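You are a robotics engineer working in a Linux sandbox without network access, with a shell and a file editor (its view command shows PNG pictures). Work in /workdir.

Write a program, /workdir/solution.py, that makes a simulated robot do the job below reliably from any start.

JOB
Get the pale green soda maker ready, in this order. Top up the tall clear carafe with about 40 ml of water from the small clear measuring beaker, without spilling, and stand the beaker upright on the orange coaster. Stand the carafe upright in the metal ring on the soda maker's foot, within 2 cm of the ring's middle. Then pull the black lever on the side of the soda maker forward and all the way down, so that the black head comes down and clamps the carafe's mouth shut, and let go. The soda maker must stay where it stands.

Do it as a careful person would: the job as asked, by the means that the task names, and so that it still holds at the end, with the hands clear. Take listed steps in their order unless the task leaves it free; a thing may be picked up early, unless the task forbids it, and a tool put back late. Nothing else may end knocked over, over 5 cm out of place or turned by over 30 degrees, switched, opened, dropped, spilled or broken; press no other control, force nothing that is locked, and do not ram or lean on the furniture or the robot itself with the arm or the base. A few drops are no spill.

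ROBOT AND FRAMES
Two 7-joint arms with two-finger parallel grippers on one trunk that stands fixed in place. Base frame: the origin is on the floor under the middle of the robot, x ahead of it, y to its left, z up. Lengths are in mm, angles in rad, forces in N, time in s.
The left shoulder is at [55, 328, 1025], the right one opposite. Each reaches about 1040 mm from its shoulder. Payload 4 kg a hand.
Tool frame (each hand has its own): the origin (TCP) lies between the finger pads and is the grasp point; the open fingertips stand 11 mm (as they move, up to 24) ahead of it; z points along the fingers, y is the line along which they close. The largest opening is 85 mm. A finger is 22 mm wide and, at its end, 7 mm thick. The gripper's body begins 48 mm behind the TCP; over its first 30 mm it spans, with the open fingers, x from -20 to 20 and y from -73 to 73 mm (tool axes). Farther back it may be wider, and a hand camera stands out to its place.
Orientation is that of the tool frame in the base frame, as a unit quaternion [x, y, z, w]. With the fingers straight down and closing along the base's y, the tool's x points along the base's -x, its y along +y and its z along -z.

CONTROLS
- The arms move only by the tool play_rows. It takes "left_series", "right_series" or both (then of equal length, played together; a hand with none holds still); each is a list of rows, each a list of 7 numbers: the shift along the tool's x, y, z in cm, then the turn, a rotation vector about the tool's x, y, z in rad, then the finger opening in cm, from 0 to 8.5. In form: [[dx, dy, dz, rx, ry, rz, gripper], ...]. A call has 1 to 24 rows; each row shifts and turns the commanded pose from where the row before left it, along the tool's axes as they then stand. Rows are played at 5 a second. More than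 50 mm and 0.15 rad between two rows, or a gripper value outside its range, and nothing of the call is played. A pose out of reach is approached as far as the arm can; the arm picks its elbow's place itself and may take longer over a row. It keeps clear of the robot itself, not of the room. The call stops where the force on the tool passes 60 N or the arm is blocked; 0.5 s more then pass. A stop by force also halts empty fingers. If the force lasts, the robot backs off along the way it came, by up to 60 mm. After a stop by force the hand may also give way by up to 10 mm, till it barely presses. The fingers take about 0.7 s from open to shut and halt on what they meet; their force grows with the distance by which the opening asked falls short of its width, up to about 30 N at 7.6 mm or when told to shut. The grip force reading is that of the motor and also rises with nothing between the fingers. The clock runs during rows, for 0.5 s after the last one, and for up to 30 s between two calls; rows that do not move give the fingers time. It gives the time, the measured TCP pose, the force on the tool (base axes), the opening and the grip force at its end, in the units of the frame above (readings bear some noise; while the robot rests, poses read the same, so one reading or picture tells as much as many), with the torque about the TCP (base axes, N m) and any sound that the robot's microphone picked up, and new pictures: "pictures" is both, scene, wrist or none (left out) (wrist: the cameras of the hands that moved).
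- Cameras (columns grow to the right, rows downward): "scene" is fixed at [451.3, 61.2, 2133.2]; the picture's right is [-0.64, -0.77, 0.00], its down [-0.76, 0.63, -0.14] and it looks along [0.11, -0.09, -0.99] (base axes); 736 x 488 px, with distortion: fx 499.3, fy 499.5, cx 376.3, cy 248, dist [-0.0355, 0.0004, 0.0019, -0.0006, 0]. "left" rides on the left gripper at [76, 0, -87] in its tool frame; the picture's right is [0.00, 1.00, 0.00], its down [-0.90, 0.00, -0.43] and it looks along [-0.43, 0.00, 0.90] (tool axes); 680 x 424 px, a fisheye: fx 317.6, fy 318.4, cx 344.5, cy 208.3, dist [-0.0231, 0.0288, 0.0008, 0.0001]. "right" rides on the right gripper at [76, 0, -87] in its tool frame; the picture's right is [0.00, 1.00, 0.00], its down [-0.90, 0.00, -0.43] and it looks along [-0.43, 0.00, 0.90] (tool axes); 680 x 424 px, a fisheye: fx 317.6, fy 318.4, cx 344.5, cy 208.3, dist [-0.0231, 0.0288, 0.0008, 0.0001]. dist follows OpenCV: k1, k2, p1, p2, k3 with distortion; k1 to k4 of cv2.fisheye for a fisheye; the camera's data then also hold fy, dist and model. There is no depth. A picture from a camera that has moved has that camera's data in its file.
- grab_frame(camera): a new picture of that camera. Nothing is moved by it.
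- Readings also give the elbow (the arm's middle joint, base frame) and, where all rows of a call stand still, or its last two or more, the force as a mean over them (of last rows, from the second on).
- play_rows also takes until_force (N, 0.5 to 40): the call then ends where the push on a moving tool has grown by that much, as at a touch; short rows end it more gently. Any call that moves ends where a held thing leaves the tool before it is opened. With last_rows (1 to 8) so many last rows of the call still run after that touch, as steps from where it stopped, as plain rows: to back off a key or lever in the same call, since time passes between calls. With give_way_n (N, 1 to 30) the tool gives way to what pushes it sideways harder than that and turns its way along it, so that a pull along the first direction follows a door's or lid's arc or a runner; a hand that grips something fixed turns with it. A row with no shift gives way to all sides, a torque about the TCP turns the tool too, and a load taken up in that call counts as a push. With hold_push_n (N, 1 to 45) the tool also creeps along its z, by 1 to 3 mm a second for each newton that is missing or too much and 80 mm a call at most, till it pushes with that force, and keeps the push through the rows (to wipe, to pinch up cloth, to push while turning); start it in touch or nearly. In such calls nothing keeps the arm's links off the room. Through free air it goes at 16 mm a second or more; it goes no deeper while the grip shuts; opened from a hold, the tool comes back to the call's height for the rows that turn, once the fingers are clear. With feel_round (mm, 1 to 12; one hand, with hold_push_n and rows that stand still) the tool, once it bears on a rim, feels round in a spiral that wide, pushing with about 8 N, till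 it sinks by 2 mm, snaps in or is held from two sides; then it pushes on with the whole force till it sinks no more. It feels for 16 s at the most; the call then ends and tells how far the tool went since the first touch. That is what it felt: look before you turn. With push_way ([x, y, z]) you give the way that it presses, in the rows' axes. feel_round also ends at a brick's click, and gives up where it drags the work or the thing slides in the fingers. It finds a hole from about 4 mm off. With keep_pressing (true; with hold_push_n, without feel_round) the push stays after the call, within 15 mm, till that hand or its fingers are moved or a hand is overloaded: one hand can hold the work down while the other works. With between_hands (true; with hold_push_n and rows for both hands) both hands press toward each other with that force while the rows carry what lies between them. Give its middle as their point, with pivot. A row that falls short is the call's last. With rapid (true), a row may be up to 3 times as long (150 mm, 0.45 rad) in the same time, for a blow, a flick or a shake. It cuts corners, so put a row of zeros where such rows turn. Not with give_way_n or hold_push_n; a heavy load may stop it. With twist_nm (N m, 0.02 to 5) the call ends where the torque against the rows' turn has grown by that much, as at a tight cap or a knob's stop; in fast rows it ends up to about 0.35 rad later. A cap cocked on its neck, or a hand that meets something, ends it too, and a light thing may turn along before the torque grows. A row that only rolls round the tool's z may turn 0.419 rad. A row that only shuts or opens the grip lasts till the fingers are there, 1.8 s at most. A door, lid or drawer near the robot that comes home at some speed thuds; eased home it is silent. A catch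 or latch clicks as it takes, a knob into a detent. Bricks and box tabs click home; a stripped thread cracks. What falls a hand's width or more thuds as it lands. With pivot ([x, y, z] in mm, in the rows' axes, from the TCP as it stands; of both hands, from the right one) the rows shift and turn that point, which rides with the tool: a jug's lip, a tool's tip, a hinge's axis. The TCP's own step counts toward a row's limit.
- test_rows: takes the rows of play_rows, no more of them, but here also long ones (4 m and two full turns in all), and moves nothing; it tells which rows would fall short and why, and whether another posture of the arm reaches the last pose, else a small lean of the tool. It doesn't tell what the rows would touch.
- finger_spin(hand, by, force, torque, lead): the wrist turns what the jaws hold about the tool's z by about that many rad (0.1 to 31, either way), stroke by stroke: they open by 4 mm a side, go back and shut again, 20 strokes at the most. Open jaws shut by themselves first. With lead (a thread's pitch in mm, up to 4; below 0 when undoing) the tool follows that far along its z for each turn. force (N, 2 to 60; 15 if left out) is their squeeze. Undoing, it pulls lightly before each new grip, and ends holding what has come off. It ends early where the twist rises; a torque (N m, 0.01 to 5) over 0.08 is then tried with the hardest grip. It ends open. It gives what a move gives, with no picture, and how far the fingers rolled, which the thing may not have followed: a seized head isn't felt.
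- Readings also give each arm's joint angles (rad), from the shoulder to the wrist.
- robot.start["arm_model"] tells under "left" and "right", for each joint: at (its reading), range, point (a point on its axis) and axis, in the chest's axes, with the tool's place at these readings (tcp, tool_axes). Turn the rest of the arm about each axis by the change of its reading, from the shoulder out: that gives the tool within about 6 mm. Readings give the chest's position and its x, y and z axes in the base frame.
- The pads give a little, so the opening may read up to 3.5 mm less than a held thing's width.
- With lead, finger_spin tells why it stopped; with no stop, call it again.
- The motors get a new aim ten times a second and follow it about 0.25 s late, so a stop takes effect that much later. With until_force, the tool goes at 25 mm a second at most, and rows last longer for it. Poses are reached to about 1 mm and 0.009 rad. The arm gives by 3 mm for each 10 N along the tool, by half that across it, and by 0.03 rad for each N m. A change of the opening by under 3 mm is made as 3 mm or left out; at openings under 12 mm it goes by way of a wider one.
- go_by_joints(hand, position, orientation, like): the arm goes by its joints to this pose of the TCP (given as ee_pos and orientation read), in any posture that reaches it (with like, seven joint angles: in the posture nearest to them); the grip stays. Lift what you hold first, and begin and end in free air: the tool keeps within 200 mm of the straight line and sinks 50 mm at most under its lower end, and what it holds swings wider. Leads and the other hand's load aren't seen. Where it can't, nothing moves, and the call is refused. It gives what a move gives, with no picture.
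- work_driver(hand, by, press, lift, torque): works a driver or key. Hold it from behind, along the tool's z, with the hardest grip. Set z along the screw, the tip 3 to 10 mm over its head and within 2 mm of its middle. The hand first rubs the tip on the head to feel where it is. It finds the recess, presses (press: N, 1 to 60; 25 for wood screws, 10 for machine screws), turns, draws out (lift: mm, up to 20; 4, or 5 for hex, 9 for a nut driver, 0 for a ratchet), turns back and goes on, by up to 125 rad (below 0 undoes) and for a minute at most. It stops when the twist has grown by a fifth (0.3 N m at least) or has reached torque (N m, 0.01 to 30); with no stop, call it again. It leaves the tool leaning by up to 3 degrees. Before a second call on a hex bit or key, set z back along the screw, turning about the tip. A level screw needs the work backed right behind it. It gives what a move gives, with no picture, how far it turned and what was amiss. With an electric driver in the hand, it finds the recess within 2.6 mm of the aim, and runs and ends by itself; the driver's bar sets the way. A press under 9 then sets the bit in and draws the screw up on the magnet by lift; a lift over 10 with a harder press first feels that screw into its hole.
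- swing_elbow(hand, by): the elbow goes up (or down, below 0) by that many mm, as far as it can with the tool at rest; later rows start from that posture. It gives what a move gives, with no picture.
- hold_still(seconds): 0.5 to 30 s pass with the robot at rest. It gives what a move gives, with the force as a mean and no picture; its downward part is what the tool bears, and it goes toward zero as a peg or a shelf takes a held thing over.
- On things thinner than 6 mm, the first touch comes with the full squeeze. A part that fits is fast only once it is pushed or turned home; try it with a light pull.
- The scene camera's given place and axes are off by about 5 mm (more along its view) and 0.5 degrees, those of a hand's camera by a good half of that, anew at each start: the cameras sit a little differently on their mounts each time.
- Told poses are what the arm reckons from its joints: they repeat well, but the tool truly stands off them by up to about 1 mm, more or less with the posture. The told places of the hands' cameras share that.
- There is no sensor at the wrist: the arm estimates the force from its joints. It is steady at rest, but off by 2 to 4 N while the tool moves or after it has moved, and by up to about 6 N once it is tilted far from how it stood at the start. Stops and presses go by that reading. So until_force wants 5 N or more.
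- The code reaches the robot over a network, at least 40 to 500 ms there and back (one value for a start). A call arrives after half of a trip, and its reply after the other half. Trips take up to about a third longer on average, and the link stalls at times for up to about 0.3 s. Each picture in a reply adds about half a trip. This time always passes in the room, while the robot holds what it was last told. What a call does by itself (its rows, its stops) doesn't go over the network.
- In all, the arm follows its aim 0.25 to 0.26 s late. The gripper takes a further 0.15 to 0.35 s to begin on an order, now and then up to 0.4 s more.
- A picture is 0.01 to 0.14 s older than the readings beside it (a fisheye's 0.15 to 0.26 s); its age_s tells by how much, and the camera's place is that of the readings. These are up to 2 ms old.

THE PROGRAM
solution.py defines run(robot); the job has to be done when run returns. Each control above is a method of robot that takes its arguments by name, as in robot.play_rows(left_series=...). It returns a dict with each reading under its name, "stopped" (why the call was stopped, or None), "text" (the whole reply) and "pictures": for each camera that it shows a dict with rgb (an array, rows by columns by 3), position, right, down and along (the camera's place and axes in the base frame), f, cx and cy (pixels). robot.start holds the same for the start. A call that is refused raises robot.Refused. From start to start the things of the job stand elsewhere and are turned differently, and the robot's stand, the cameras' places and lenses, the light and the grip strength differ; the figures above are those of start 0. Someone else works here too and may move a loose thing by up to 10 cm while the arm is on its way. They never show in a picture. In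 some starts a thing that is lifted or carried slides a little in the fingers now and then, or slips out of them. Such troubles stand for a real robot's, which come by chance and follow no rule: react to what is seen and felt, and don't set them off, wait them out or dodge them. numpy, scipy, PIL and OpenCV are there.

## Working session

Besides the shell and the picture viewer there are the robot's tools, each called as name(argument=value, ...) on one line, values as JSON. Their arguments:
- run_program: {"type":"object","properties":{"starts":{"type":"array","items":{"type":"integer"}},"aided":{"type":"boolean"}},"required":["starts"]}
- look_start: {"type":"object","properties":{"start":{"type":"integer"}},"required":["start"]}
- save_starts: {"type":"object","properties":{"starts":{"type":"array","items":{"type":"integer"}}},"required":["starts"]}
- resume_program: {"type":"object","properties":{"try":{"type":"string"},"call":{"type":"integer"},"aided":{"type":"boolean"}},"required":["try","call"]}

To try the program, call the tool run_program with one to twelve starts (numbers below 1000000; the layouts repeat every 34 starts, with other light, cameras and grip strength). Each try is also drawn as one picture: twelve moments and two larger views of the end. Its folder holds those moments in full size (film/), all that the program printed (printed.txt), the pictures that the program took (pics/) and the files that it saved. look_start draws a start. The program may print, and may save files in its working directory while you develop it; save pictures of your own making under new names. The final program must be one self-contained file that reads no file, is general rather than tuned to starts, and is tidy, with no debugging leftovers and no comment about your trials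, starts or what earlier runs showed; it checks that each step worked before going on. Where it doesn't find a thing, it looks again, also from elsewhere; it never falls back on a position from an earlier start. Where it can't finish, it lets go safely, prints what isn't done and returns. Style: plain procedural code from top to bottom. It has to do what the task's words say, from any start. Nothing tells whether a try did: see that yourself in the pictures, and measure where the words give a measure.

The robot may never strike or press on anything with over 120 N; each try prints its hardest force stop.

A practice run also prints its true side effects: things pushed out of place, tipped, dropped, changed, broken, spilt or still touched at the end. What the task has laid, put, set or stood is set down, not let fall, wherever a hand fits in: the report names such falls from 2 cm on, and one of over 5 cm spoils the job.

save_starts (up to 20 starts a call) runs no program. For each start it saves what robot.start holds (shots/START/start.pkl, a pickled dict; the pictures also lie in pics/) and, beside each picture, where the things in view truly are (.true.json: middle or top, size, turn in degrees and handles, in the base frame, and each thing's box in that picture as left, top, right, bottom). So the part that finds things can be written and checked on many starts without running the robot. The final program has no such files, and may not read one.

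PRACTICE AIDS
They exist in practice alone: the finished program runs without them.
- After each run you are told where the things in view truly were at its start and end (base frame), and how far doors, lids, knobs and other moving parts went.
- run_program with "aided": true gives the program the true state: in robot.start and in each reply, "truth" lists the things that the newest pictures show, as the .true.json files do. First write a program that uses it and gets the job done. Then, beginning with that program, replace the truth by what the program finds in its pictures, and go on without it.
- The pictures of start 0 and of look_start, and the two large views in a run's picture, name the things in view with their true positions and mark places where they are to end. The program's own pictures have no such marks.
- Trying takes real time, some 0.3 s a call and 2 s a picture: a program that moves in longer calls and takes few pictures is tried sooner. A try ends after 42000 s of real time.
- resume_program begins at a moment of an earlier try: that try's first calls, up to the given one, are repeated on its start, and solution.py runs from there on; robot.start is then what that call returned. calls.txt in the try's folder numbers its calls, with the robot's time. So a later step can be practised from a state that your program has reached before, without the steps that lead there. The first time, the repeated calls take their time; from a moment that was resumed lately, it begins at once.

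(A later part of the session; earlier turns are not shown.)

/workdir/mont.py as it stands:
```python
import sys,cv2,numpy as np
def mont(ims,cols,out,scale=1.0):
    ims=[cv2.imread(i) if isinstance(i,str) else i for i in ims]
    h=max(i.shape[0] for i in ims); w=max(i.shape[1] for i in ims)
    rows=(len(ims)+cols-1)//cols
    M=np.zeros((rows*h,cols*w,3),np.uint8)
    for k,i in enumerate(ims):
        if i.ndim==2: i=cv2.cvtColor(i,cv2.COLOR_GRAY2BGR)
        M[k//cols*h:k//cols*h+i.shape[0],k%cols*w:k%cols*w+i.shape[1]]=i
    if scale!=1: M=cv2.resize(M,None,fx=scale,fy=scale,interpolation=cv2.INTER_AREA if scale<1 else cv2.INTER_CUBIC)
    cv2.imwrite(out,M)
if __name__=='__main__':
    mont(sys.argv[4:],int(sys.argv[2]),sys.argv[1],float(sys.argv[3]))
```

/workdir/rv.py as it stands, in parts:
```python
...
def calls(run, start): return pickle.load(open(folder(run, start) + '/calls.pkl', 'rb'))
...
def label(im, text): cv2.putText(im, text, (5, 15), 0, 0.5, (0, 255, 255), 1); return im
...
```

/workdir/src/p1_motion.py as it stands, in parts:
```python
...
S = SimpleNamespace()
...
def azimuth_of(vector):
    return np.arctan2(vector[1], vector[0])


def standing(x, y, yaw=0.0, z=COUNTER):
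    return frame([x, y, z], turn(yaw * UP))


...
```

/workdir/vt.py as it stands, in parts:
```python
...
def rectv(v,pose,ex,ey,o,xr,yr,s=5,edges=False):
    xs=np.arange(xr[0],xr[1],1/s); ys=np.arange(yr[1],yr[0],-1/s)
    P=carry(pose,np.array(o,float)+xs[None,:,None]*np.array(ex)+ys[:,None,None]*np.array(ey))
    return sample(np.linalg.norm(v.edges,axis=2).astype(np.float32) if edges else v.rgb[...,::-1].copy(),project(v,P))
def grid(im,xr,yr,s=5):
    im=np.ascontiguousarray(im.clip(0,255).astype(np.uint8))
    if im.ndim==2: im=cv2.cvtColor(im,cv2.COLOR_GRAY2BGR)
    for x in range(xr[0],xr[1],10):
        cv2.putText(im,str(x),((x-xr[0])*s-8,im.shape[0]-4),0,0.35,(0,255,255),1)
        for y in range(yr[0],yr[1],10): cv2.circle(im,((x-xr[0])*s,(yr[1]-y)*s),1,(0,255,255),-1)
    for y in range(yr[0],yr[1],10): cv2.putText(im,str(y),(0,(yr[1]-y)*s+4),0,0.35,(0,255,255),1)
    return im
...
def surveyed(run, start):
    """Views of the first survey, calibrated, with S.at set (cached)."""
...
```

```bash
cd /workdir && cat src/rec.py fake.py allfake.sh summ.sh; cat vt.py; cat layouts.txt | head -40
```

```text
# ---------------------------------------------------------------- recorder (dev only)
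import pickle, time, traceback, sys
LOGFILE = open('log.txt', 'w', buffering=1)
TRUTH, CURVES = {}, []
TRUE_NAMES = {'beaker': 'small measuring beaker', 'carafe': 'soda carafe', 'coaster': 'cork coaster', 'maker': 'soda maker stand'}
def true_pose(name):
    t = TRUTH.get(TRUE_NAMES[name])
    if t is None: return None
    if name == 'maker': return standing(*t['top'][:2], (t['yaw'] + 90) * DEG)
    yaw = t['yaw'] * DEG * (name == 'beaker'); c = np.array(t['centre']) + 19.5 * heading(yaw) * (name == 'beaker')
    return standing(c[0], c[1], yaw, t['foot_top_z'][0])
def log(*a):
    if a[0] in ('survey', 'check', 'search', 'held'):
        kind, name, pose, score, others = a; true = true_pose(name.strip('*')); extra = ''
        if kind == 'held':
            slip = pose @ np.linalg.inv(S.in_hand); extra = 'slip %s %s' % (np.round(slip[:3, 3], 1).tolist(), np.round(turn_between(np.eye(4), slip) / DEG, 1).tolist())
            pose = tool('left') @ pose
            if lean_of(pose) > 6 * DEG: true = None
        err = '' if true is None else 'err %s yaw %.0f' % (np.round(pose[:3, 3] - true[:3, 3], 1).tolist(), ((azimuth_of(pose[:3, 0]) - azimuth_of(true[:3, 0])) / DEG + 180) % 360 - 180 if name[0] in 'bm' else 0)
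        a = ('   ##', kind, name, np.round(pose[:3, 3]).astype(int).tolist(), 'score %.2f' % score, err, extra, ' '.join('%.2f' % s for s in sorted(others)[::-1][:4]))
    elif a[0] == 'LEVEL':
        h, s = a[2]; CURVES.append((h, s)); peaks = np.flatnonzero(s == ndimage.maximum_filter(s, 15)); peaks = peaks[np.argsort(-s[peaks])[:3]]
        a = ('   ## LEVEL', ' '.join('%.1f(%.2f)' % (h[k], s[k]) for k in peaks))
    elif a[0] in ('POUR', 'TOUCH', 'LEVER', 'TROUBLE'):
        a = ('   ##', *['%.1f' % x if isinstance(x, float) else x for x in a])
    print(*a, file=LOGFILE)

class Recorder:
    def __init__(self, robot):
        self.robot, self.start, self.Refused, self.count, self.calls = robot, robot.start, robot.Refused, 0, []
        self.keep('start', {}, robot.start)
    def keep(self, method, args, reply):
        stack = [f.name for f in traceback.extract_stack()[:-2] if f.name not in ('<module>', '<lambda>', 'run', 'job')]
        stack = [n for n in stack if n in globals()]
        TRUTH.update({t['name']: t for t in reply.get('truth') or []})
        pics = {c: {k: v for k, v in p.items() if k != 'rgb'} for c, p in (reply.get('pictures') or {}).items()}
        self.calls.append(dict(n=self.count, method=method, args=args, stack=stack, pics=pics, held=getattr(S, 'held', None),
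                               in_hand=getattr(S, 'in_hand', None), at=dict(getattr(S, 'at', {})), reply={k: v for k, v in reply.items() if k != 'pictures'}))
        hand = args.get('hand') or ('left' if 'left_series' in args else 'right' if 'right_series' in args else None)
        line = '%d t%.1f %s %s' % (self.count, reply.get('time', -1), '>'.join(stack), args.get('camera', ''))
        if hand:
            line += ' %s %s q%s F%s gap %s' % (hand[0], reply[hand + '_ee_pos'], np.round(reply[hand + '_joint angles'], 1).tolist(), reply[hand + '_ft_force'], reply[hand + '_finger_gap'])
        if method != 'hold_still': log(line)
        if reply.get('stopped'): log('   STOP', reply['stopped'][:110])
        if method != 'start':
            for text in reply['text'].split('\n'):
                if text and not text.startswith(('time:', 'left_', 'right_', 'chest ', 'truth', 'taken', 'left joints', 'right joints', 'stopped in')): log('   >>', text[:200])
        self.count += 1
    def __getattr__(self, method):
        def call(**args):
            reply = getattr(self.robot, method)(**args)
            self.keep(method, args, reply)
            return reply
        return call

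job = run
def run(robot):
    recorder = Recorder(robot)
    try:
        job(recorder)
    except Exception:
        log(traceback.format_exc()); print(traceback.format_exc()[-600:])
    finally:
        pickle.dump(recorder.calls, open('calls.pkl', 'wb'))
"""Kinematic stand-in for the robot with maps from recorded surveys. fake.py RUN_START[:LAYOUT] ..."""
import vt, json, traceback, builtins
from vt import *
G = vars(vt)
def layout(n):
    T = {}
    for c in ('scene', 'left', 'right'):
        for t in json.load(open(f'/workdir/shots/{n}/pics/000_{c}.true.json'))['things']: T.setdefault(t['name'], t)
    if 'soda maker stand' not in T:
        p = T['soda maker clamp lever']['pivot']; T['soda maker stand'] = dict(name='soda maker stand', top=[p[0] - 15, p[1] + 50, 926], yaw=-90)
    return {name: true_pose(T, name) for name in NAMES}
MAPS = {}
def mapped(run, start):
    if (run, start) not in MAPS:
        V = surveyed(run, start); map_counter(V); MAPS[run, start] = S.map.copy(), S.counter_places.copy(), S.front, dict(S.at)
    return MAPS[run, start]
class Fake:
    class Refused(Exception): pass
    def __init__(s, n):
        s.start = pickle.load(open(f'/workdir/shots/{n % 34}/start.pkl', 'rb'))
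        s.q = {h: np.array(s.start[h + '_joint angles']) for h in ('left', 'right')}; s.gap = {'left': 85, 'right': 85}; s.hops = 0; s.notes = []; s.lever = 0; s.level = 67; s.path = []
    def reply(s, stopped=None):
        r = dict(stopped=stopped, text='', time=0)
        for h in s.q:
            p = forward(h, s.q[h])[0]
            r.update({h + '_ee_pos': p[:3, 3], h + '_orientation': Rotation.from_matrix(p[:3, :3]).as_quat(), h + '_joint angles': s.q[h], h + '_finger_gap': s.gap[h]})
        return r
    def go_by_joints(s, hand, position, like, orientation):
        for q in np.linspace(s.q[hand], like, 12): s.audit(hand, q)
        s.q[hand] = np.array(like); s.hops += 1; return s.reply()
    def audit(s, hand, q):
        body = laden(S.held, S.in_hand) if hand == 'left' and S.held else hand_points(s.gap[hand])
        P = np.r_[carry(forward(hand, q)[0], body), arm_points(hand, q)[:18]]; D = true_gap(P, s.stand); D[:, -18:] -= 50
        k, j = np.unravel_index(D.argmin(), D.shape); d = D[k, j]
        what = '%s %s %s %s map%.0f' % (hand[0], 'arm' if j >= len(body) else np.round(body[j]).astype(int).tolist(), 'pitcher handle dish blender berries pasta die fridge cabinet'.split()[k], np.round(P[j] - [*s.stand, 0]).astype(int).tolist(), distance(P[j:j + 1])[0] - 50 * (j >= len(body)))
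        s.path.append((d, what, [f.name for f in traceback.extract_stack() if f.name in G and f.name not in ('run', 'hop', 'play')]))
    def hold_still(s, seconds):
        if seconds > 3: s.level += 9.7
        return s.reply()
    def play_rows(s, left_series=None, right_series=None, until_force=None):
        h = 'left' if left_series else 'right'; p = forward(h, s.q[h])[0]
        if h == 'right' and until_force == 13: s.lever = 85 * DEG; return s.reply('touch')
        for row in (left_series or right_series)[:7 if until_force and S.held else 99]:
            assert np.linalg.norm(row[:3]) <= 5 and np.linalg.norm(row[3:6]) <= 0.15, row
            p = p @ frame(np.array(row[:3]) * 10, turn(row[3:6])); q = posture(h, p, s.q[h])
            if q is None: s.notes.append('SHORT ' + traceback.extract_stack()[-4].name); return s.reply('short')
            if abs(q - s.q[h]).max() > 0.3: s.notes.append('jump %.2f ' % abs(q - s.q[h]).max() + traceback.extract_stack()[-4].name)
            s.q[h] = q; s.gap[h] = max(row[6] * 10, 50 if h == 'left' else 13); s.audit(h, q)
        return s.reply('touch' if until_force and S.held else None)
def true_gap(P, stand):
    x, y, z = (P - [*stand, 0]).T
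    def cyl(a, b, r, top): return np.hypot((np.hypot(x - a, y - b) - r).clip(0), (z - top).clip(0))
    def box(x0, x1, y0, y1, z0, z1): return np.linalg.norm([np.maximum(x0 - x, x - x1).clip(0), np.maximum(y0 - y, y - y1).clip(0), np.maximum(z0 - z, z - z1).clip(0)], axis=0)
    return np.array([cyl(-185, -110, 45, 1035), box(-191, -179, -70, -25, 940, 1028), cyl(-140, 380, 85, 962), cyl(55, -310, 85, 1295), cyl(-175, -310, 75, 950),
                   box(-52, 300, 277, 490, 0, 1197), box(-88, 0, 345, 415, 1000, 1070), box(-400, 400, -900, -455, 0, 3000), box(30, 400, -900, 900, 1425, 3000)])
def attempt(run_, start, n=None, at=None):
    m, places, front, at0 = mapped(run_, start); r = Fake(start if n is None else n)
    at = at or (dict(at0) if n is None else layout(n)); dy = int(round((at['maker'][1, 3] - at0['maker'][1, 3]) / 10)); dx = int(round((at['maker'][0, 3] - at0['maker'][0, 3]) / 10))
    m = np.concatenate([m[:25], ndimage.shift(m, (dx, dy, 0), order=0, mode='nearest')[25:]]); r.stand = at['maker'][:2, 3].copy()
    def survey(attempt):
        if attempt: raise SystemExit
        for hand, eye, target in LOOKOUTS: travel(hand, looking(eye, target))
        S.at, S.map, S.counter_places, S.front, S.beaker_sightings = dict(at), m.copy(), places + [dx * 10, dy * 10, 0], front + dx * 10, []
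    def check_grip(views):
        g = np.linalg.inv(S.in_hand); r.notes.append('%s az%.0f p%.0f' % (S.held[0], azimuth_of(g[:3, 0] + g[:3, 2]) / DEG, np.arcsin(-g[2, 2].clip(-1, 1)) / DEG))
    def printer(*a):
        if a[0].startswith('Looking'):
            r.notes.append('!!! %s @%s' % (a[1], '>'.join(f.name for f in traceback.extract_tb(sys.exc_info()[2])))); raise SystemExit
    G.update(survey=survey, check_grip=check_grip, print=printer, look=lambda *c: [None] * 2, check_things=lambda w: [None] * 2, lever_angle=lambda v: r.lever,
             water_level=lambda s, near, *a: 38 if near < 30 else r.level, view_of=lambda *a: None)
    t = time.time()
    try: run(r)
    except SystemExit: pass
    G['view_of'] = view_of
    d = min(r.path)
    return '%.0fs %d hops, least %.0f %s %s: %s' % (time.time() - t, r.hops, d[0], d[1], '>'.join(d[2][:3]), ' | '.join(dict.fromkeys(r.notes)))
if __name__ == '__main__':
    for a in sys.argv[1:]:
        builtins.print(a, attempt(*map(int, a.replace(':', '_').split('_'))), flush=True)
#!/bin/bash
export OMP_NUM_THREADS=1 OPENBLAS_NUM_THREADS=1; cd /workdir
python fake.py $(head -17 layouts.txt) > /tmp/a.txt 2>&1 & python fake.py $(tail -17 layouts.txt) > /tmp/b.txt 2>&1; wait; cat /tmp/a.txt /tmp/b.txt | cut -c1-230
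#!/bin/bash
# summ.sh RUN : short digest of each try
for d in $(ls -d /workdir/runs/$(printf %03d $1)_start* | sort -V); do
 echo "== $(basename $d): $(grep -E 'LEVEL|POUR|TOUCH|LEVER|TROUBLE|Error' $d/log.txt | sed -E 's/ +## //; s/(LEVEL [^ ]+ [^ ]+).*/\1/' | tr '\n' ';' | cut -c1-600)"
done
"""Helpers for offline vision tests."""
import rv, numpy as np, cv2, time, glob, sys
from mont import mont
from types import SimpleNamespace
_text = ''.join(open('/workdir/src/' + f).read() for f in ('p1_motion.py', 'p2_vision.py', 'p3_steps.py'))
open('/tmp/sol_vt.py', 'w').write(_text)
exec(compile(_text, '/tmp/sol_vt.py', 'exec'))
S.L = 20
log = lambda *a: None
S.front = 300
NAMES = {'beaker': 'small measuring beaker', 'carafe': 'soda carafe', 'coaster': 'cork coaster', 'maker': 'soda maker stand'}
AIDED = [(9, 2), (9, 5), (9, 8)] + [(10, s) for s in (0, 3, 4, 7, 12, 14, 16, 18, 23, 24)]
def true_pose(T, name):
    t = T[NAMES[name]]
    if name == 'maker': return standing(*t['top'][:2], (t['yaw'] + 90) * DEG)
    yaw = t['yaw'] * DEG * (name == 'beaker'); c = np.array(t['centre']) + 19.5 * heading(yaw) * (name == 'beaker')
    return standing(c[0], c[1], yaw, t['foot_top_z'][0])
def load(run, start, keep=lambda p: True):
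    C = rv.calls(run, start); S.robot = SimpleNamespace(start=C[0]['reply']); S.now = {}; T = {}; out = []
    S.mount = {c: np.zeros(6) for c in ('left', 'right', 'scene')}; S.held = None
    P = rv.pictures(run, start)
    for c in C:
        S.now.update(c['reply']); T.update({t['name']: t for t in c['reply'].get('truth') or []})
        for p in P:
            if p['n'] == c['n'] and keep(p):
                v = view_of(p['cam'], rv.rgb(p)); v.n, v.stack, v.call, v.T, v.left = c['n'], c['stack'], c, dict(T), tool('left')
                v.truth = {n: true_pose(T, n) for n in NAMES if NAMES[n] in T}; out.append(v)
    return out
def draw(view, parts, centre=None, half=(110, 80), s=2, g=0.7, mask=False, text=''):
    im = (255 * (view.rgb[..., ::-1] / 255.) ** g).astype(np.uint8)
    if mask: im[~view.clear] = im[~view.clear] // 2 + np.uint8([80, 0, 0])
    if centre is None: o = np.zeros(2)
    else:
        u = np.rint(project(view, np.array(centre, float))); o = u - half; im = cv2.getRectSubPix(im, (2 * half[0] + 1, 2 * half[1] + 1), tuple(u))
    im = cv2.resize(im, None, fx=s, fy=s, interpolation=cv2.INTER_CUBIC)
    for k, (pieces, pose) in enumerate(parts):
        for u in trace(view, pieces, pose)[0]:
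            cv2.circle(im, tuple(np.rint(((u - o + .5) * s - .5) * 8).astype(int).tolist()), 6, [(0, 255, 0), (255, 0, 255), (255, 255, 0)][k % 3], -1, cv2.LINE_AA, 3)
    return rv.label(im, '%s %s' % (view.n, text))
def off(a, b): return np.round([*(a[:2, 3] - b[:2, 3]), (azimuth_of(a[:3, 0]) - azimuth_of(b[:3, 0]) + np.pi) % (2 * np.pi) / DEG - 180], 1).tolist()
def calibrate_true(V, names=NAMES):
    def scene(c):
        out = []
        for v in V:
            v.pose = v.told @ nudge(c[:6] if v.camera == 'left' else c[6:])
            out += [(v, outline(n), v.truth[n]) for n in names]
        return out
    c = settle(scene, [3, 3, 3, .005, .005, .005] * 2); scene(c); S.mount['left'], S.mount['right'] = c[:6], c[6:]
    return c
def rectv(v,pose,ex,ey,o,xr,yr,s=5,edges=False):
    xs=np.arange(xr[0],xr[1],1/s); ys=np.arange(yr[1],yr[0],-1/s)
    P=carry(pose,np.array(o,float)+xs[None,:,None]*np.array(ex)+ys[:,None,None]*np.array(ey))
    return sample(np.linalg.norm(v.edges,axis=2).astype(np.float32) if edges else v.rgb[...,::-1].copy(),project(v,P))
def grid(im,xr,yr,s=5):
    im=np.ascontiguousarray(im.clip(0,255).astype(np.uint8))
    if im.ndim==2: im=cv2.cvtColor(im,cv2.COLOR_GRAY2BGR)
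    for x in range(xr[0],xr[1],10):
        cv2.putText(im,str(x),((x-xr[0])*s-8,im.shape[0]-4),0,0.35,(0,255,255),1)
        for y in range(yr[0],yr[1],10): cv2.circle(im,((x-xr[0])*s,(yr[1]-y)*s),1,(0,255,255),-1)
    for y in range(yr[0],yr[1],10): cv2.putText(im,str(y),(0,(yr[1]-y)*s+4),0,0.35,(0,255,255),1)
    return im
def prepared(run, start, keep):
    V=load(run,start,lambda p:p['cam']!='scene' and ('survey' in p['stack'] or keep(p))); H=[v for v in V if 'survey' in v.stack]; T=H[-1].truth or [c['at'] for c in rv.calls(run,start) if len(c['at'])==4][0]
    for cam in('left','right'): find_mount([v for v in H if v.camera==cam])
    S.at={n:T[n] for n in NAMES}; calibrate(H)
    for v in V: v.pose=v.told@nudge(S.mount[v.camera])
    return H,[v for v in V if 'survey' not in v.stack]
import os, pickle
def surveyed(run, start):
    """Views of the first survey, calibrated, with S.at set (cached)."""
    C=rv.calls(run,start); n1=[c['n'] for c in C if 'top_up' in c['stack']][0]
    V=load(run,start,lambda p:p['n']<n1 and ('survey' in p['stack'] or p['cam']=='scene')); H=[v for v in V if v.camera!='scene']
    f='/tmp/cal_%d_%d.pkl'%(run,start)
    if not os.path.exists(f):
        for cam in('left','right'): find_mount([v for v in V if v.camera==cam])
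        S.at=dict(C[n1]['at']); calibrate(H); pickle.dump((S.mount,S.at),open(f,'wb'))
    S.mount,S.at=pickle.load(open(f,'rb'))
    for v in V: v.pose=v.told@nudge(S.mount[v.camera])
    return V
def map_picture(full,text=''):
    top=(full[...,:48]*np.arange(1,49)).max(2); im=cv2.applyColorMap(np.uint8(top*5.3),cv2.COLORMAP_TURBO); im[top==0]=0
    im=cv2.resize(im,None,fx=5,fy=5,interpolation=cv2.INTER_NEAREST); sx,sy=S.at['maker'][:2,3]
    P=lambda x,y:(int((y+755)*.5),int((x+155)*.5))
    for x,y,r in ((-185,-110,45),(-185,-45,20),(-140,380,85),(55,-310,85),(-175,-310,75),(107,0,44)): cv2.circle(im,P(sx+x,sy+y),int(r*.5),(255,255,255))
    cv2.rectangle(im,P(sx-400,sy-455),P(sx+300,sy-900),(255,255,255)); cv2.rectangle(im,P(sx-52,sy+277),P(sx+300,sy+490),(255,255,255))
    for n in NAMES: cv2.circle(im,P(*S.at[n][:2,3]),int(SOLIDS[n][0][2]*.5),(0,255,0))
    c=P(sx,sy); im=np.pad(im,((199,199),(199,199),(0,0)))[c[1]+199-230:c[1]+199+130,c[0]+199-300:c[0]+199+290]
    return rv.label(np.ascontiguousarray(im[::-1,::-1]),text)
13_0:0
13_9:1
13_12:2
13_1:3
13_1:4
13_18:5
13_0:6
13_9:7
10_4:8
13_1:9
13_9:10
13_12:11
13_1:12
13_9:13
13_12:14
13_0:15
13_1:16
13_12:17
13_0:18
13_1:19
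10_4:20
13_1:21
13_9:22
10_4:23
13_0:24
13_9:25
13_18:26
13_1:27
13_9:28
10_4:29
13_1:30
13_9:31
13_12:32
13_9:33
```

View /workdir/start0/pics/000_scene.png

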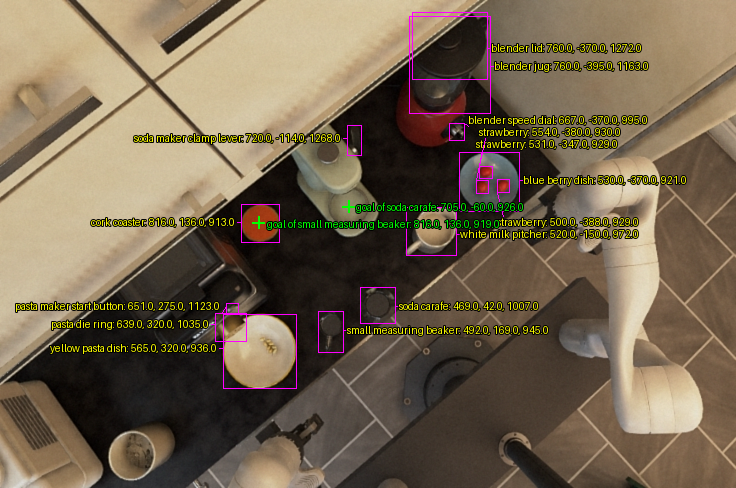

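```bash
cd /workdir && ls runs runs/013_start18 && cat runs/013_start18/log.txt | cut -c1-200 | grep -v grab_frame | tail -80; cat rv.py
```

```text
runs:
003_start1
004_start1
005_start1
006_start1
007_start1
008_start1
009_start2
009_start5
009_start8
010_start0
010_start12
010_start14
010_start16
010_start18
010_start23
010_start24
010_start3
010_start4
010_start7
011_start24
012_start0
012_start12
013_start0
013_start1
013_start12
013_start18
013_start6
013_start9

runs/013_start18:
calls.pkl
calls.txt
film
film.png
log.txt
pics
printed.txt
solution.py
   ## survey coaster [722, 180, 910] score 1.61 err [-0.1, 1.1, 0.0] yaw 0  1.61 0.00 0.00 0.00
   ## survey carafe [500, 111, 910] score 0.81 err [0.4, 0.8, 0.0] yaw 0  0.81 0.32 0.29 0.27
   ## TROUBLE there is no room to set the beaker down
106 t273.1 back_off>slide>play  l [541.5, 330.3, 1169.2] q[-0.0, 0.4, 0.0, 0.9, -0.0, 1.8, 0.0] F[0.5, -1.0, -1.2] gap 50.4
107 t274.5 back_off>travel>hop  l [541.8, 330.2, 1119.2] q[-0.0, 0.4, 0.0, 1.1, -0.0, 1.6, 0.0] F[1.2, 1.0, 0.1] gap 50.4
108 t278.6 survey>hop>hop  r [404.2, -210.0, 1117.4] q[-0.3, -0.4, -0.4, 2.2, -0.6, 0.6, 0.6] F[-1.5, 1.5, 0.2] gap 85.2
109 t282.5 survey>hop>hop  r [417.3, -57.3, 1198.7] q[-0.3, -0.5, -0.9, 2.2, -0.0, 0.1, -0.4] F[-1.3, 1.4, 0.6] gap 85.2
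111 t-1.0 survey>look right
112 t286.9 survey>hop  r [497.0, -91.1, 1225.2] q[0.5, -0.1, -0.0, 1.7, 0.1, 0.7, -0.1] F[-1.4, 1.3, -0.5] gap 85.2
114 t-1.0 survey>look right
115 t291.3 survey>hop  r [345.1, -233.8, 1234.8] q[1.0, -1.0, 0.5, 2.3, 0.3, 0.4, 0.1] F[-0.8, 2.2, 0.7] gap 85.2
117 t-1.0 survey>look right
   ## survey maker [705, -9, 910] score 1.09 err [0.1, 0.6, 0.0] yaw 0  1.09 0.33 0.30 0.22
   ## survey coaster [722, 180, 910] score 1.63 err [-0.2, 1.2, 0.0] yaw 0  1.63 0.00 0.00 0.00
   ## survey carafe [501, 111, 910] score 0.83 err [0.7, 0.6, 0.0] yaw 0  0.83 0.40 0.37 0.29
   ## TROUBLE there is no room to set the beaker down
118 t304.1 back_off>slide>play  l [541.5, 330.4, 1168.8] q[-0.0, 0.4, 0.0, 0.9, -0.0, 1.8, 0.0] F[1.2, -2.2, 0.1] gap 50.4
119 t305.5 back_off>travel>hop  l [541.4, 329.5, 1119.3] q[-0.0, 0.4, 0.0, 1.1, -0.0, 1.6, 0.0] F[1.5, -2.0, -0.2] gap 50.4
120 t308.5 survey>hop  r [470.2, -67.9, 1193.5] q[0.2, -0.2, -0.4, 2.1, 0.4, 0.1, -0.5] F[-2.5, 1.5, 0.2] gap 85.2
122 t-1.0 survey>look right
123 t314.2 survey>hop  r [551.0, -108.2, 1224.4] q[0.1, 0.1, -0.1, 1.4, -0.4, 1.0, 0.7] F[-1.1, 2.1, -1.6] gap 85.2
125 t-1.0 survey>look right
126 t317.2 survey>hop  r [431.6, -87.7, 1229.4] q[-0.0, -0.1, -0.2, 1.7, -0.6, 1.1, 0.7] F[-0.4, 1.2, -0.2] gap 85.2
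127 t319.7 survey>hop  r [399.4, -132.5, 1226.5] q[-0.3, -0.3, -0.2, 1.9, -1.0, 1.2, 1.3] F[-1.1, 2.1, -0.7] gap 85.2
128 t322.4 survey>hop  r [401.0, -244.1, 1231.9] q[-0.7, -0.2, 0.1, 2.2, -1.3, 1.5, 1.9] F[-1.9, 2.4, 1.0] gap 85.2
130 t-1.0 survey>look right
   ## survey maker [705, -10, 910] score 1.09 err [-0.0, 0.5, 0.0] yaw 0  1.09 0.30 0.30 0.26
   ## survey coaster [722, 180, 910] score 1.62 err [-0.2, 1.2, 0.0] yaw 0  1.62 0.31 0.00 0.00
   ## survey carafe [500, 110, 910] score 0.91 err [0.1, 0.1, 0.0] yaw 0  0.91 0.29 0.27 0.27
   ## TROUBLE there is no room to set the beaker down
131 t335.4 back_off>slide>play  l [541.5, 330.2, 1169.2] q[0.0, 0.4, 0.0, 0.9, -0.0, 1.8, 0.0] F[1.6, -1.6, 1.3] gap 50.0
132 t336.7 back_off>travel>hop  l [541.7, 330.0, 1119.3] q[-0.0, 0.4, 0.0, 1.1, -0.0, 1.6, 0.0] F[0.1, -1.3, 0.0] gap 50.0
133 t342.9 survey>hop>hop  r [295.2, -291.1, 1012.8] q[0.2, -0.2, -0.0, 2.1, 0.0, 1.1, 0.1] F[-1.5, 1.6, -0.2] gap 85.2
134 t349.0 survey>hop>hop  r [438.6, -23.9, 1195.6] q[1.0, -0.1, -0.1, 2.0, 1.4, 0.8, -1.7] F[-1.2, 1.6, -0.6] gap 85.2
136 t-1.0 survey>look right
137 t354.7 survey>hop  r [514.0, -55.8, 1224.4] q[0.8, 0.0, 0.1, 1.5, 0.4, 0.9, -0.5] F[-1.3, 1.6, -0.2] gap 85.2
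139 t-1.0 survey>look right
140 t359.3 survey>hop  r [368.1, -198.4, 1231.3] q[0.9, -0.8, 0.4, 2.3, 0.0, 0.3, 0.3] F[-1.3, 2.2, 0.6] gap 85.2
142 t-1.0 survey>look right
   ## survey maker [705, -9, 910] score 1.11 err [-0.0, 0.5, 0.0] yaw 0  1.11 0.35 0.30 0.29
   ## survey coaster [722, 180, 910] score 1.64 err [-0.1, 1.0, 0.0] yaw 0  1.64 0.00 0.00 0.00
   ## survey carafe [501, 111, 910] score 0.80 err [0.5, 0.6, 0.0] yaw 0  0.80 0.32 0.32 0.28
   ## TROUBLE there is no room to set the beaker down
143 t371.2 back_off>slide>play  l [541.5, 330.1, 1168.7] q[0.0, 0.4, 0.0, 0.9, -0.0, 1.8, 0.0] F[0.3, -0.8, 0.4] gap 50.0
144 t372.5 back_off>travel>hop  l [541.4, 329.9, 1119.3] q[-0.0, 0.4, 0.0, 1.1, -0.0, 1.6, 0.0] F[0.7, -0.4, 0.1] gap 50.0
145 t375.9 survey>hop  r [432.6, -77.8, 1197.9] q[-0.0, -0.4, -0.6, 2.2, -0.1, 0.0, -0.1] F[-1.8, 3.0, 0.7] gap 85.2
147 t-1.0 survey>look right
148 t380.3 survey>hop  r [513.2, -113.9, 1224.5] q[0.2, -0.1, -0.1, 1.7, -0.4, 0.8, 0.5] F[-1.1, 2.3, -1.3] gap 85.2
150 t-1.0 survey>look right
151 t384.3 survey>hop  r [386.0, -229.5, 1208.4] q[-0.3, -0.3, 0.0, 1.8, -0.8, 1.4, 1.1] F[-0.8, 1.9, -0.7] gap 85.2
152 t387.6 survey>hop  r [360.7, -255.4, 1234.6] q[-0.9, -0.3, 0.1, 2.3, -1.3, 1.6, 2.0] F[-1.5, 2.3, -0.1] gap 85.2
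154 t-1.0 survey>look right
   ## survey maker [705, -9, 910] score 1.07 err [0.1, 0.6, 0.0] yaw 0  1.07 0.29 0.29 0.26
   ## survey coaster [722, 181, 910] score 1.62 err [-0.2, 1.5, 0.0] yaw 0  1.62 0.00 0.00 0.00
   ## survey carafe [500, 110, 910] score 0.88 err [0.3, 0.4, 0.0] yaw 0  0.88 0.41 0.36 0.27
   ## TROUBLE there is no room to set the beaker down
155 t401.8 put_aside>travel>hop  l [522.0, 253.1, 1116.7] q[0.1, 0.4, -0.0, 1.2, -0.0, 1.6, 0.2] F[1.2, -1.8, -1.3] gap 50.0
156 t403.4 put_aside>travel>hop  l [539.4, 209.4, 1118.2] q[0.2, 0.4, -0.0, 1.1, -0.0, 1.6, 0.5] F[-0.3, -0.1, 0.5] gap 50.0
157 t405.5 put_aside>travel>hop  l [567.9, 194.7, 1113.9] q[0.2, 0.5, -0.0, 0.9, -0.0, 1.7, 0.9] F[-0.8, 0.5, -0.6] gap 50.0
158 t407.3 put_aside>travel>hop  l [590.6, 189.3, 1054.3] q[0.2, 0.6, -0.0, 1.0, 0.0, 1.5, 1.2] F[0.5, -1.9, -0.7] gap 50.0
160 t-1.0 put_aside>check_things>look left
161 t-1.0 put_aside>check_things>look right
   ## check maker [705, -9, 910] score 0.79 err [-0.0, 0.9, 0.0] yaw 0  
   ## check coaster [723, 180, 910] score 1.58 err [0.9, 0.8, 0.0] yaw 0  
   ## check carafe [500, 110, 910] score 0.93 err [0.2, 0.3, 0.0] yaw 0  
   ## held beaker [591, 193, 1004] score 0.72 err [0.8, 1.6, 0.2] yaw -1 slip [-1.9, -0.9, 0.5] [-0.4, 0.2, 0.3] 
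162 t411.8 put_aside>slide>play  l [589.3, 186.9, 984.1] q[0.2, 0.6, -0.0, 1.2, 0.0, 1.3, 1.2] F[-1.2, -0.4, 1.9] gap 50.0
163 t413.0 put_aside>lower>slide>play  l [589.7, 186.4, 971.0] q[0.2, 0.6, -0.0, 1.2, 0.0, 1.3, 1.2] F[-0.7, -2.2, 1.7] gap 50.0
164 t415.1 put_aside>lower>slide>play  l [590.3, 186.1, 959.2] q[0.2, 0.6, -0.1, 1.2, 0.0, 1.3, 1.2] F[-1.1, -1.8, 2.0] gap 50.0
   STOP stopped in row 8 (left hand): the force on the tool changed by as much as was asked; the commanded pose now li
165 t416.6 put_aside>let_go>set_fingers>play  l [589.3, 186.7, 959.4] q[0.2, 0.6, -0.1, 1.2, 0.0, 1.3, 1.2] F[-0.7, -2.3, 2.0] gap 70.4
166 t419.0 put_aside>let_go>slide>play  l [589.4, 186.7, 1054.5] q[0.2, 0.6, -0.1, 1.0, 0.0, 1.5, 1.2] F[0.3, -1.6, -0.7] gap 70.4
168 t-1.0 put_aside>let_go>check_things>look left
169 t-1.0 put_aside>let_go>check_things>look right
   ## check maker [705, -9, 910] score 0.80 err [0.2, 1.1, 0.0] yaw 0  
   ## check coaster [723, 180, 910] score 1.59 err [0.6, 1.0, 0.0] yaw 0  
   ## check carafe [500, 111, 910] score 0.94 err [-0.0, 0.6, 0.0] yaw 0  
   ## check beaker* [590, 190, 910] score 0.49 err [0.7, 0.7, 0.0] yaw 1  
170 t423.1 back_off>slide>play  l [590.2, 186.8, 1163.3] q[0.2, 0.7, -0.1, 0.5, 0.0, 1.9, 1.2] F[0.1, -1.3, -1.4] gap 70.4
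171 t424.5 back_off>set_fingers>play  l [589.9, 186.9, 1164.0] q[0.2, 0.7, -0.1, 0.5, 0.0, 1.9, 1.2] F[0.1, -1.3, -1.6] gap 85.2
"""Loads recorded runs."""
import sys, pickle, glob, cv2, numpy as np
from mont import mont
def folder(run, start): return f'/workdir/runs/{run:03d}_start{start}'
def calls(run, start): return pickle.load(open(folder(run, start) + '/calls.pkl', 'rb'))
def pictures(run, start):
    out = []; files = {cam: sorted(glob.glob(folder(run, start) + '/pics/*_%s.png' % cam)) for cam in ('left', 'right', 'scene')}
    for c in calls(run, start):
        for cam, p in c['pics'].items():
            p = dict(p, cam=cam, n=c['n'], stack=c['stack'], call=c, file=files[cam].pop(0))
            out.append(p)
    return out
def rgb(p):
    p['rgb'] = np.ascontiguousarray(cv2.imread(p['file'])[..., ::-1]); return p
def bgr(p, g=1.0):
    im = cv2.imread(p['file'])
    return im if g == 1 else (255 * (im / 255.) ** g).astype(np.uint8)
def label(im, text): cv2.putText(im, text, (5, 15), 0, 0.5, (0, 255, 255), 1); return im
if __name__ == '__main__':
    run, start, cols = map(int, sys.argv[1:4]); P = {p['n']: p for p in pictures(run, start)}
    mont([label(bgr(P[int(n)]), n + ' ' + '>'.join(P[int(n)]['stack'])) for n in sys.argv[4:]], cols, 'v/a.png')
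```

```bash
cd /workdir && cat runs/013_start18/printed.txt | head -30; grep -n -E 'LEVEL|POUR|held|pour' runs/013_start18/log.txt | cut -c1-200 | head -30; python - <<'E'
import rv
C=rv.calls(13,18)
for t in C[0]['reply']['truth']:
    if 'carafe' in t['name'] or 'beaker' in t['name']: print(t)
E
```

```text
Looking again, because there is no room to set the beaker down
Looking again, because there is no room to set the beaker down
Looking again, because there is no room to set the beaker down
Looking again, because there is no room to set the beaker down
Looking again, because there is no room to set the beaker down
Looking again, because there is no room to set the beaker down
Looking again, because there is no room to set the beaker down
Looking again, because there is no room to set the beaker down
Not done: stand the beaker on the coaster, stand the carafe in the ring, pull the lever down
41:   ## held beaker [521, 219, 935] score 0.60 err [-0.8, -0.9, -0.4] yaw 9 slip [-0.5, 0.9, 0.5] [0.7, -0.6, -0.9] 
43:   ## LEVEL 35.1(2.65) 25.0(1.79) 57.9(0.84)
61:   ## held beaker [537, 55, 1138] score 0.52  slip [0.8, -0.9, -0.7] [0.3, -0.2, -0.5] 
62:   ## LEVEL 66.9(0.69) 54.8(0.17) 49.1(0.15)
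63:   ## POUR 40.0 13.0 75.0
64:57 t139.5 top_up>pour>slide>play  l [526.2, 71.3, 1136.8] q[0.2, 0.2, -0.1, 1.5, -0.4, 1.1, 0.1] F[1.7, -2.0, 0.7] gap 51.6
65:58 t144.4 top_up>pour>play  l [526.8, 71.8, 1135.3] q[0.4, 0.2, 0.1, 1.5, -0.4, 1.1, 0.2] F[-1.5, -2.2, 0.4] gap 51.2
66:59 t146.0 top_up>pour>slide>play  l [526.7, 71.7, 1181.4] q[0.4, 0.3, 0.1, 1.2, -0.3, 1.3, 0.0] F[0.1, -1.1, 0.1] gap 51.2
72:   ## held beaker [536, 55, 1136] score 0.52  slip [-1.8, 0.1, 0.3] [-0.4, -0.2, 0.3] 
73:   ## LEVEL 80.1(0.55) 98.9(0.16) 55.1(0.13)
182:   ## held beaker [591, 193, 1004] score 0.72 err [0.8, 1.6, 0.2] yaw -1 slip [-1.9, -0.9, 0.5] [-0.4, 0.2, 0.3] 
{'name': 'small measuring beaker', 'centre': [540.0, 220.0, 945.0], 'size': [91.0, 52.0, 70.0], 'yaw': 180.0, 'tilt': 0, 'foot_top_z': [910.0, 980.0], 'handles': [[578.0, 220.0, 948.0]]}
{'name': 'soda carafe', 'centre': [500.0, 110.0, 1007.0], 'size': [78.0, 78.0, 194.0], 'yaw': -157.0, 'tilt': 0, 'foot_top_z': [910.0, 1104.0]}
```

```bash
cd /workdir && cat t_level3.py; cat t_level2.py | head -40; sed -n 1,75p runs/013_start18/log.txt | cut -c1-170
```

```text
from vt import *
import pickle
D={}
for run,start in AIDED:
    H,V=prepared(run,start,lambda p:'top_up' in p['stack']); d=D[start]={'S':(H,S.at['beaker']),'C':[]}
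    for v in V:
        if v.camera=='left' and 'take_beaker' in v.stack and v.call['held']=='beaker':
            S.held,S.in_hand='beaker',v.call['in_hand']@frame([7.5,0,0]); S.in_hand[1,3]-=carry(S.in_hand,[0,0,49])[1]
            d['h']=([v],v.tool@fit_held([v])[0])
        elif v.camera=='left' and 'take_beaker' in v.stack and v.call['held'] is None and np.linalg.norm(v.tool[:3,3]-v.truth['beaker'][:3,3])<160: d['p']=([v],fit('beaker',[v],v.truth['beaker'])[0])
        elif v.camera=='right': d['C'].append(([v],fit('carafe',[v],v.truth['carafe'])[0]))

def curve(views,pose,line,hs): return match(views,line,pose@np.array([frame(h*UP) for h in hs]))[0]
hs=np.arange(45,100,.1)
def ell(far):
    def f(c):
        a=azimuth_of(carry(np.linalg.inv(c[1]),c[0][0].pose[:3,3])); P=arc(36.3,0); P[:,0]=np.where(P[:,0]<0,P[:,0]*far/36.3,P[:,0]); return edge(carry(standing(0,0,a,0),P))
    return f
for nm,f in (('near',lambda c:edge(arc(36.3,0),0,True)),('e31',ell(31)),('e33',ell(33)),('e35',ell(35))):
    print(nm)
    for s,d in D.items():
        cs=[curve(*c,f(c),hs) for c in d['C']]
        print('  ',s,' '.join('%.1f(%.0f)'%(hs[c.argmax()],c.max()*100) for c in cs[1:]),end=';')
    print()
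from vt import *
import pickle
D={}
for run,start in AIDED:
    H,V=prepared(run,start,lambda p:'top_up' in p['stack']); d=D[start]={'S':(H,S.at['beaker']),'C':[]}
    for v in V:
        if v.camera=='left' and 'take_beaker' in v.stack and v.call['held']=='beaker':
            S.held,S.in_hand='beaker',v.call['in_hand']@frame([7.5,0,0]); S.in_hand[1,3]-=carry(S.in_hand,[0,0,49])[1]
            d['h']=([v],v.tool@fit_held([v])[0])
        elif v.camera=='left' and 'take_beaker' in v.stack and v.call['held'] is None and np.linalg.norm(v.tool[:3,3]-v.truth['beaker'][:3,3])<160: d['p']=([v],fit('beaker',[v],v.truth['beaker'])[0])
        elif v.camera=='right': d['C'].append(([v],fit('carafe',[v],v.truth['carafe'])[0]))
for r in (22.5,23,23.5,24,24.5,25):
    R={k:np.array([water_level(*d[k],r,25,55) if k in d else (np.nan,np.nan) for d in D.values()]) for k in 'Sph'}
    print(r,{k:np.round(np.nanmean(R[k],0),2).tolist() for k in R},{k:np.round([np.nanmean(R[k][:,0]-R['S'][:,0]),np.nanstd(R[k][:,0]-R['S'][:,0])],1).tolist() for k in 'ph'})
for r in (35,35.5,36,36.5,37,37.5,38):
    R=[np.array([water_level(*c,r,40,100) for c in d['C']]) for d in D.values()]
    print(r,np.round(np.mean([x[:,1].mean() for x in R]),3),[round(float(x[0,0]),1) for x in R],[round(float(x[-1,0]-x[:3,0].mean()),1) for x in R])
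ims=[]
for s in (5,0,8):
    for c in (D[s]['C'][1],D[s]['C'][-1]):
        h=water_level(*c,37,40,100)[0]; ims.append(draw(c[0][0],[(S.dbg[2][::3],c[1]@frame(h*UP))],carry(c[1],[0,0,62]),(55,60),4,text='%d %.1f'%(s,h)))
mont([ims[i] for i in (0,2,4,1,3,5)],3,'v/a.png')
0 t0.0  
1 t8.1 hop  r [380.0, -319.8, 1199.9] q[0.0, -0.4, -0.0, 1.8, 0.0, 1.2, -0.0] F[-0.2, 0.5, -0.8] gap 85.2
2 t16.7 hop  l [379.9, 319.9, 1200.3] q[0.0, -0.4, -0.0, 1.8, 0.0, 1.2, -0.0] F[2.2, -2.1, -0.4] gap 85.2
3 t21.1 survey>hop  l [421.1, 120.4, 1222.0] q[0.8, -0.3, -0.2, 2.1, 1.0, 0.7, -1.3] F[2.3, -2.1, -0.3] gap 85.2
5 t-1.0 survey>look left
6 t25.7 survey>hop>hop  l [464.1, 174.7, 1188.6] q[0.4, -0.2, -0.1, 1.8, 0.4, 0.8, -0.4] F[0.4, -2.7, 0.3] gap 85.2
7 t28.9 survey>hop>hop  l [522.7, 188.3, 1224.2] q[0.3, -0.1, 0.1, 1.6, -0.2, 0.9, 0.4] F[0.1, -2.1, 0.9] gap 85.2
9 t-1.0 survey>look left
10 t33.4 survey>hop>hop  l [510.9, 283.4, 1163.0] q[-0.3, 0.1, 0.1, 1.6, -0.7, 1.3, 1.2] F[0.5, -1.5, 0.7] gap 85.2
11 t36.5 survey>hop>hop  l [494.1, 404.7, 1226.9] q[-0.9, 0.3, -0.0, 1.5, -1.1, 1.8, 1.9] F[1.2, -3.2, 1.3] gap 85.2
13 t-1.0 survey>look left
14 t40.5 survey>hop  l [375.4, 293.0, 1230.5] q[-0.9, -0.3, 0.1, 2.2, -1.2, 1.6, 1.9] F[2.2, -1.1, 2.2] gap 85.2
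16 t-1.0 survey>look left
17 t47.3 survey>hop  r [445.8, -51.6, 1196.0] q[0.8, -0.2, -0.1, 2.1, 1.4, 0.5, -1.6] F[-1.3, 0.1, 0.4] gap 85.2
19 t-1.0 survey>look right
20 t54.5 survey>hop  r [523.7, -88.0, 1224.9] q[0.6, -0.0, 0.1, 1.6, -0.1, 0.8, 0.1] F[-1.8, 1.3, -1.3] gap 85.2
22 t-1.0 survey>look right
23 t59.0 survey>hop  r [375.5, -227.4, 1232.1] q[1.1, -0.9, 0.6, 2.3, 0.3, 0.4, 0.1] F[-0.1, 1.2, 0.0] gap 85.2
25 t-1.0 survey>look right
   ## survey maker [706, -8, 910] score 1.06 err [1.3, 1.7, 0.0] yaw -0  1.06 0.26 0.20 0.19
   ## survey coaster [723, 182, 910] score 1.56 err [1.5, 2.7, 0.0] yaw 0  1.56 0.33 0.00 0.00
   ## survey carafe [501, 110, 910] score 0.76 err [0.5, -0.1, 0.0] yaw 0  0.76 0.29 0.26 0.24
   ## survey beaker [520, 221, 910] score 0.45 err [-0.3, 1.0, 0.0] yaw -1  0.45 0.24 0.22 0.21
27 t-1.0 survey>look scene
28 t89.8 top_up>take_beaker>take>set_fingers>play  l [375.5, 293.1, 1230.5] q[-0.9, -0.3, 0.1, 2.2, -1.2, 1.6, 1.9] F[1.5, -2.8, 1.5] gap 70.4
29 t93.3 top_up>take_beaker>take>travel>hop  l [340.1, 233.2, 1184.6] q[-0.6, -0.3, 0.0, 2.0, -0.9, 1.5, 1.2] F[0.2, -1.1, 1.6] gap 70.4
30 t96.2 top_up>take_beaker>take>travel>hop  l [361.9, 223.2, 1150.0] q[-0.3, -0.1, -0.1, 1.8, -0.6, 1.5, 0.4] F[-1.2, -2.2, 2.8] gap 70.4
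31 t99.4 top_up>take_beaker>take>travel>hop  l [430.7, 235.1, 1120.9] q[-0.0, 0.2, -0.0, 1.5, -0.3, 1.5, -0.4] F[-1.2, -1.2, -0.9] gap 70.4
32 t101.7 top_up>take_beaker>take>travel>hop  l [520.5, 220.8, 1054.3] q[0.2, 0.4, 0.0, 1.3, -0.0, 1.4, -0.9] F[0.4, -0.6, 1.1] gap 70.4
34 t-1.0 top_up>take_beaker>take>check_things>look left
35 t-1.0 top_up>take_beaker>take>check_things>look right
   ## check maker [706, -9, 910] score 1.10 err [0.7, 0.9, 0.0] yaw 0  
   ## check coaster [723, 179, 910] score 1.53 err [0.7, 0.4, 0.0] yaw 0  
   ## check carafe [500, 109, 910] score 0.85 err [0.4, -1.1, 0.0] yaw 0  
   ## check beaker* [521, 220, 910] score 0.48 err [0.2, 0.1, 0.0] yaw 8  
36 t104.5 top_up>take_beaker>take>slide>play  l [520.5, 219.7, 1045.6] q[0.3, 0.4, 0.0, 1.4, -0.0, 1.4, -1.1] F[1.2, -0.4, -0.2] gap 70.4
37 t108.6 top_up>take_beaker>take>slide>play  l [520.8, 219.8, 958.7] q[0.3, 0.5, 0.0, 1.5, -0.0, 1.1, -1.0] F[-1.6, -2.3, 1.1] gap 70.4
38 t110.8 top_up>take_beaker>take>set_fingers>play  l [520.7, 219.9, 959.0] q[0.3, 0.5, 0.0, 1.5, -0.0, 1.1, -1.0] F[-1.5, -2.1, 1.0] gap 51.6
39 t112.2 top_up>take_beaker>take>slide>play  l [520.9, 220.2, 984.0] q[0.3, 0.4, 0.0, 1.5, -0.0, 1.2, -1.0] F[0.2, -1.5, -2.0] gap 51.6
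41 t-1.0 top_up>take_beaker>take>look left
   ## held beaker [521, 219, 935] score 0.60 err [-0.8, -0.9, -0.4] yaw 9 slip [-0.5, 0.9, 0.5] [0.7, -0.6, -0.9] 
43 t-1.0 top_up>look left
   ## LEVEL 35.1(2.65) 25.0(1.79) 57.9(0.84)
44 t118.9 top_up>lift>slide>play  l [520.1, 220.2, 1173.4] q[0.3, 0.4, 0.1, 0.9, -0.0, 1.8, -1.0] F[1.2, -2.5, -0.6] gap 51.6
45 t122.5 top_up>watch>travel>hop>hop  r [362.9, 36.4, 1272.3] q[1.3, -0.3, 0.3, 2.3, -0.5, -0.4, 0.4] F[-0.8, 3.9, 0.0] gap 85.2
46 t125.6 top_up>watch>travel>hop>hop  r [365.7, 60.9, 1090.7] q[1.5, 0.3, -0.0, 2.3, -1.3, -1.1, 0.6] F[-0.4, 2.4, 0.9] gap 85.2
48 t-1.0 top_up>check_things>look left
49 t-1.0 top_up>check_things>look right
   ## check maker [706, -9, 910] score 1.26 err [0.6, 1.2, 0.0] yaw -0  
   ## check coaster [722, 179, 910] score 1.11 err [0.1, 0.1, 0.0] yaw 0  
   ## check carafe* [501, 110, 910] score 0.75 err [1.0, 0.4, 0.0] yaw 0  
50 t129.2 top_up>travel>hop  l [540.2, 183.8, 1196.9] q[0.3, 0.5, 0.1, 0.7, -0.0, 1.9, -0.8] F[-0.8, -0.6, -1.3] gap 51.6
51 t131.1 top_up>travel>hop  l [513.4, 200.9, 1218.3] q[0.3, 0.4, 0.1, 0.7, -0.0, 1.9, -0.5] F[0.3, -1.7, -1.0] gap 51.6
52 t132.5 top_up>travel>hop  l [510.2, 112.7, 1193.9] q[0.4, 0.5, -0.0, 0.7, -0.0, 1.9, -0.4] F[-1.2, 0.8, -0.7] gap 51.6
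53 t135.0 top_up>travel>hop  l [526.5, 71.8, 1183.0] q[0.3, 0.3, -0.1, 1.2, -0.2, 1.3, -0.0] F[0.8, -0.1, 1.3] gap 51.6
55 t-1.0 top_up>check_things>look left
56 t-1.0 top_up>check_things>look right
   ## check maker [706, -9, 910] score 1.07 err [0.9, 0.9, 0.0] yaw 0  
   ## check coaster [722, 180, 910] score 1.12 err [-0.1, 0.8, 0.0] yaw 0  
   ## check carafe* [502, 111, 910] score 0.68 err [1.8, 0.7, 0.0] yaw 0  
   ## held beaker [537, 55, 1138] score 0.52  slip [0.8, -0.9, -0.7] [0.3, -0.2, -0.5] 
   ## LEVEL 66.9(0.69) 54.8(0.17) 49.1(0.15)
   ## POUR 40.0 13.0 75.0
57 t139.5 top_up>pour>slide>play  l [526.2, 71.3, 1136.8] q[0.2, 0.2, -0.1, 1.5, -0.4, 1.1, 0.1] F[1.7, -2.0, 0.7] gap 51.6
58 t144.4 top_up>pour>play  l [526.8, 71.8, 1135.3] q[0.4, 0.2, 0.1, 1.5, -0.4, 1.1, 0.2] F[-1.5, -2.2, 0.4] gap 51.2
59 t146.0 top_up>pour>slide>play  l [526.7, 71.7, 1181.4] q[0.4, 0.3, 0.1, 1.2, -0.3, 1.3, 0.0] F[0.1, -1.1, 0.1] gap 51.2
62 t-1.0 top_up>check_things>look left
63 t-1.0 top_up>check_things>look right
   ## check maker [706, -9, 910] score 1.08 err [0.9, 0.9, 0.0] yaw 0  
   ## check coaster [722, 180, 910] score 1.12 err [-0.1, 0.6, 0.0] yaw 0  
   ## check carafe* [502, 111, 910] score 0.71 err [1.8, 0.7, 0.0] yaw 0  
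   ## held beaker [536, 55, 1136] score 0.52  slip [-1.8, 0.1, 0.3] [-0.4, -0.2, 0.3] 
   ## LEVEL 80.1(0.55) 98.9(0.16) 55.1(0.13)
64 t158.4 top_up>travel>hop>hop  r [362.6, 35.5, 1273.5] q[1.3, -0.3, 0.3, 2.3, -0.5, -0.4, 0.4] F[-1.5, 2.6, 0.2] gap 85.2
65 t161.7 top_up>travel>hop>hop  r [375.2, -227.3, 1232.6] q[1.1, -0.9, 0.6, 2.3, 0.3, 0.4, 0.1] F[-1.8, 2.4, 1.1] gap 85.2
```

```bash
cd /workdir && export OMP_NUM_THREADS=1 OPENBLAS_NUM_THREADS=1 && cat > t_l4.py <<'E'
from vt import *
ims=[]
for run,start in ((13,18),(13,6),(13,0)):
    V=surveyed(run,start); H=[v for v in V if v.camera!='scene']
    pose=S.at['beaker']
    for v in H:
        a=azimuth_of(v.pose[:3,3]-pose[:3,3]); P=standing(*pose[:2,3],a)
        im=rectv(v,P,[0,1,0],[0,0,1],[25,0,0],(-40,40),(0,100),s=2)
        im=255*(im/160).clip(0,1)**0.7
        ims.append(rv.label(grid(im,(-40,40),(0,100),2),'%d %d'%(start,v.n)))
mont(ims,7,'v/a.png')
E
python t_l4.py
```

```text
(no output)
```

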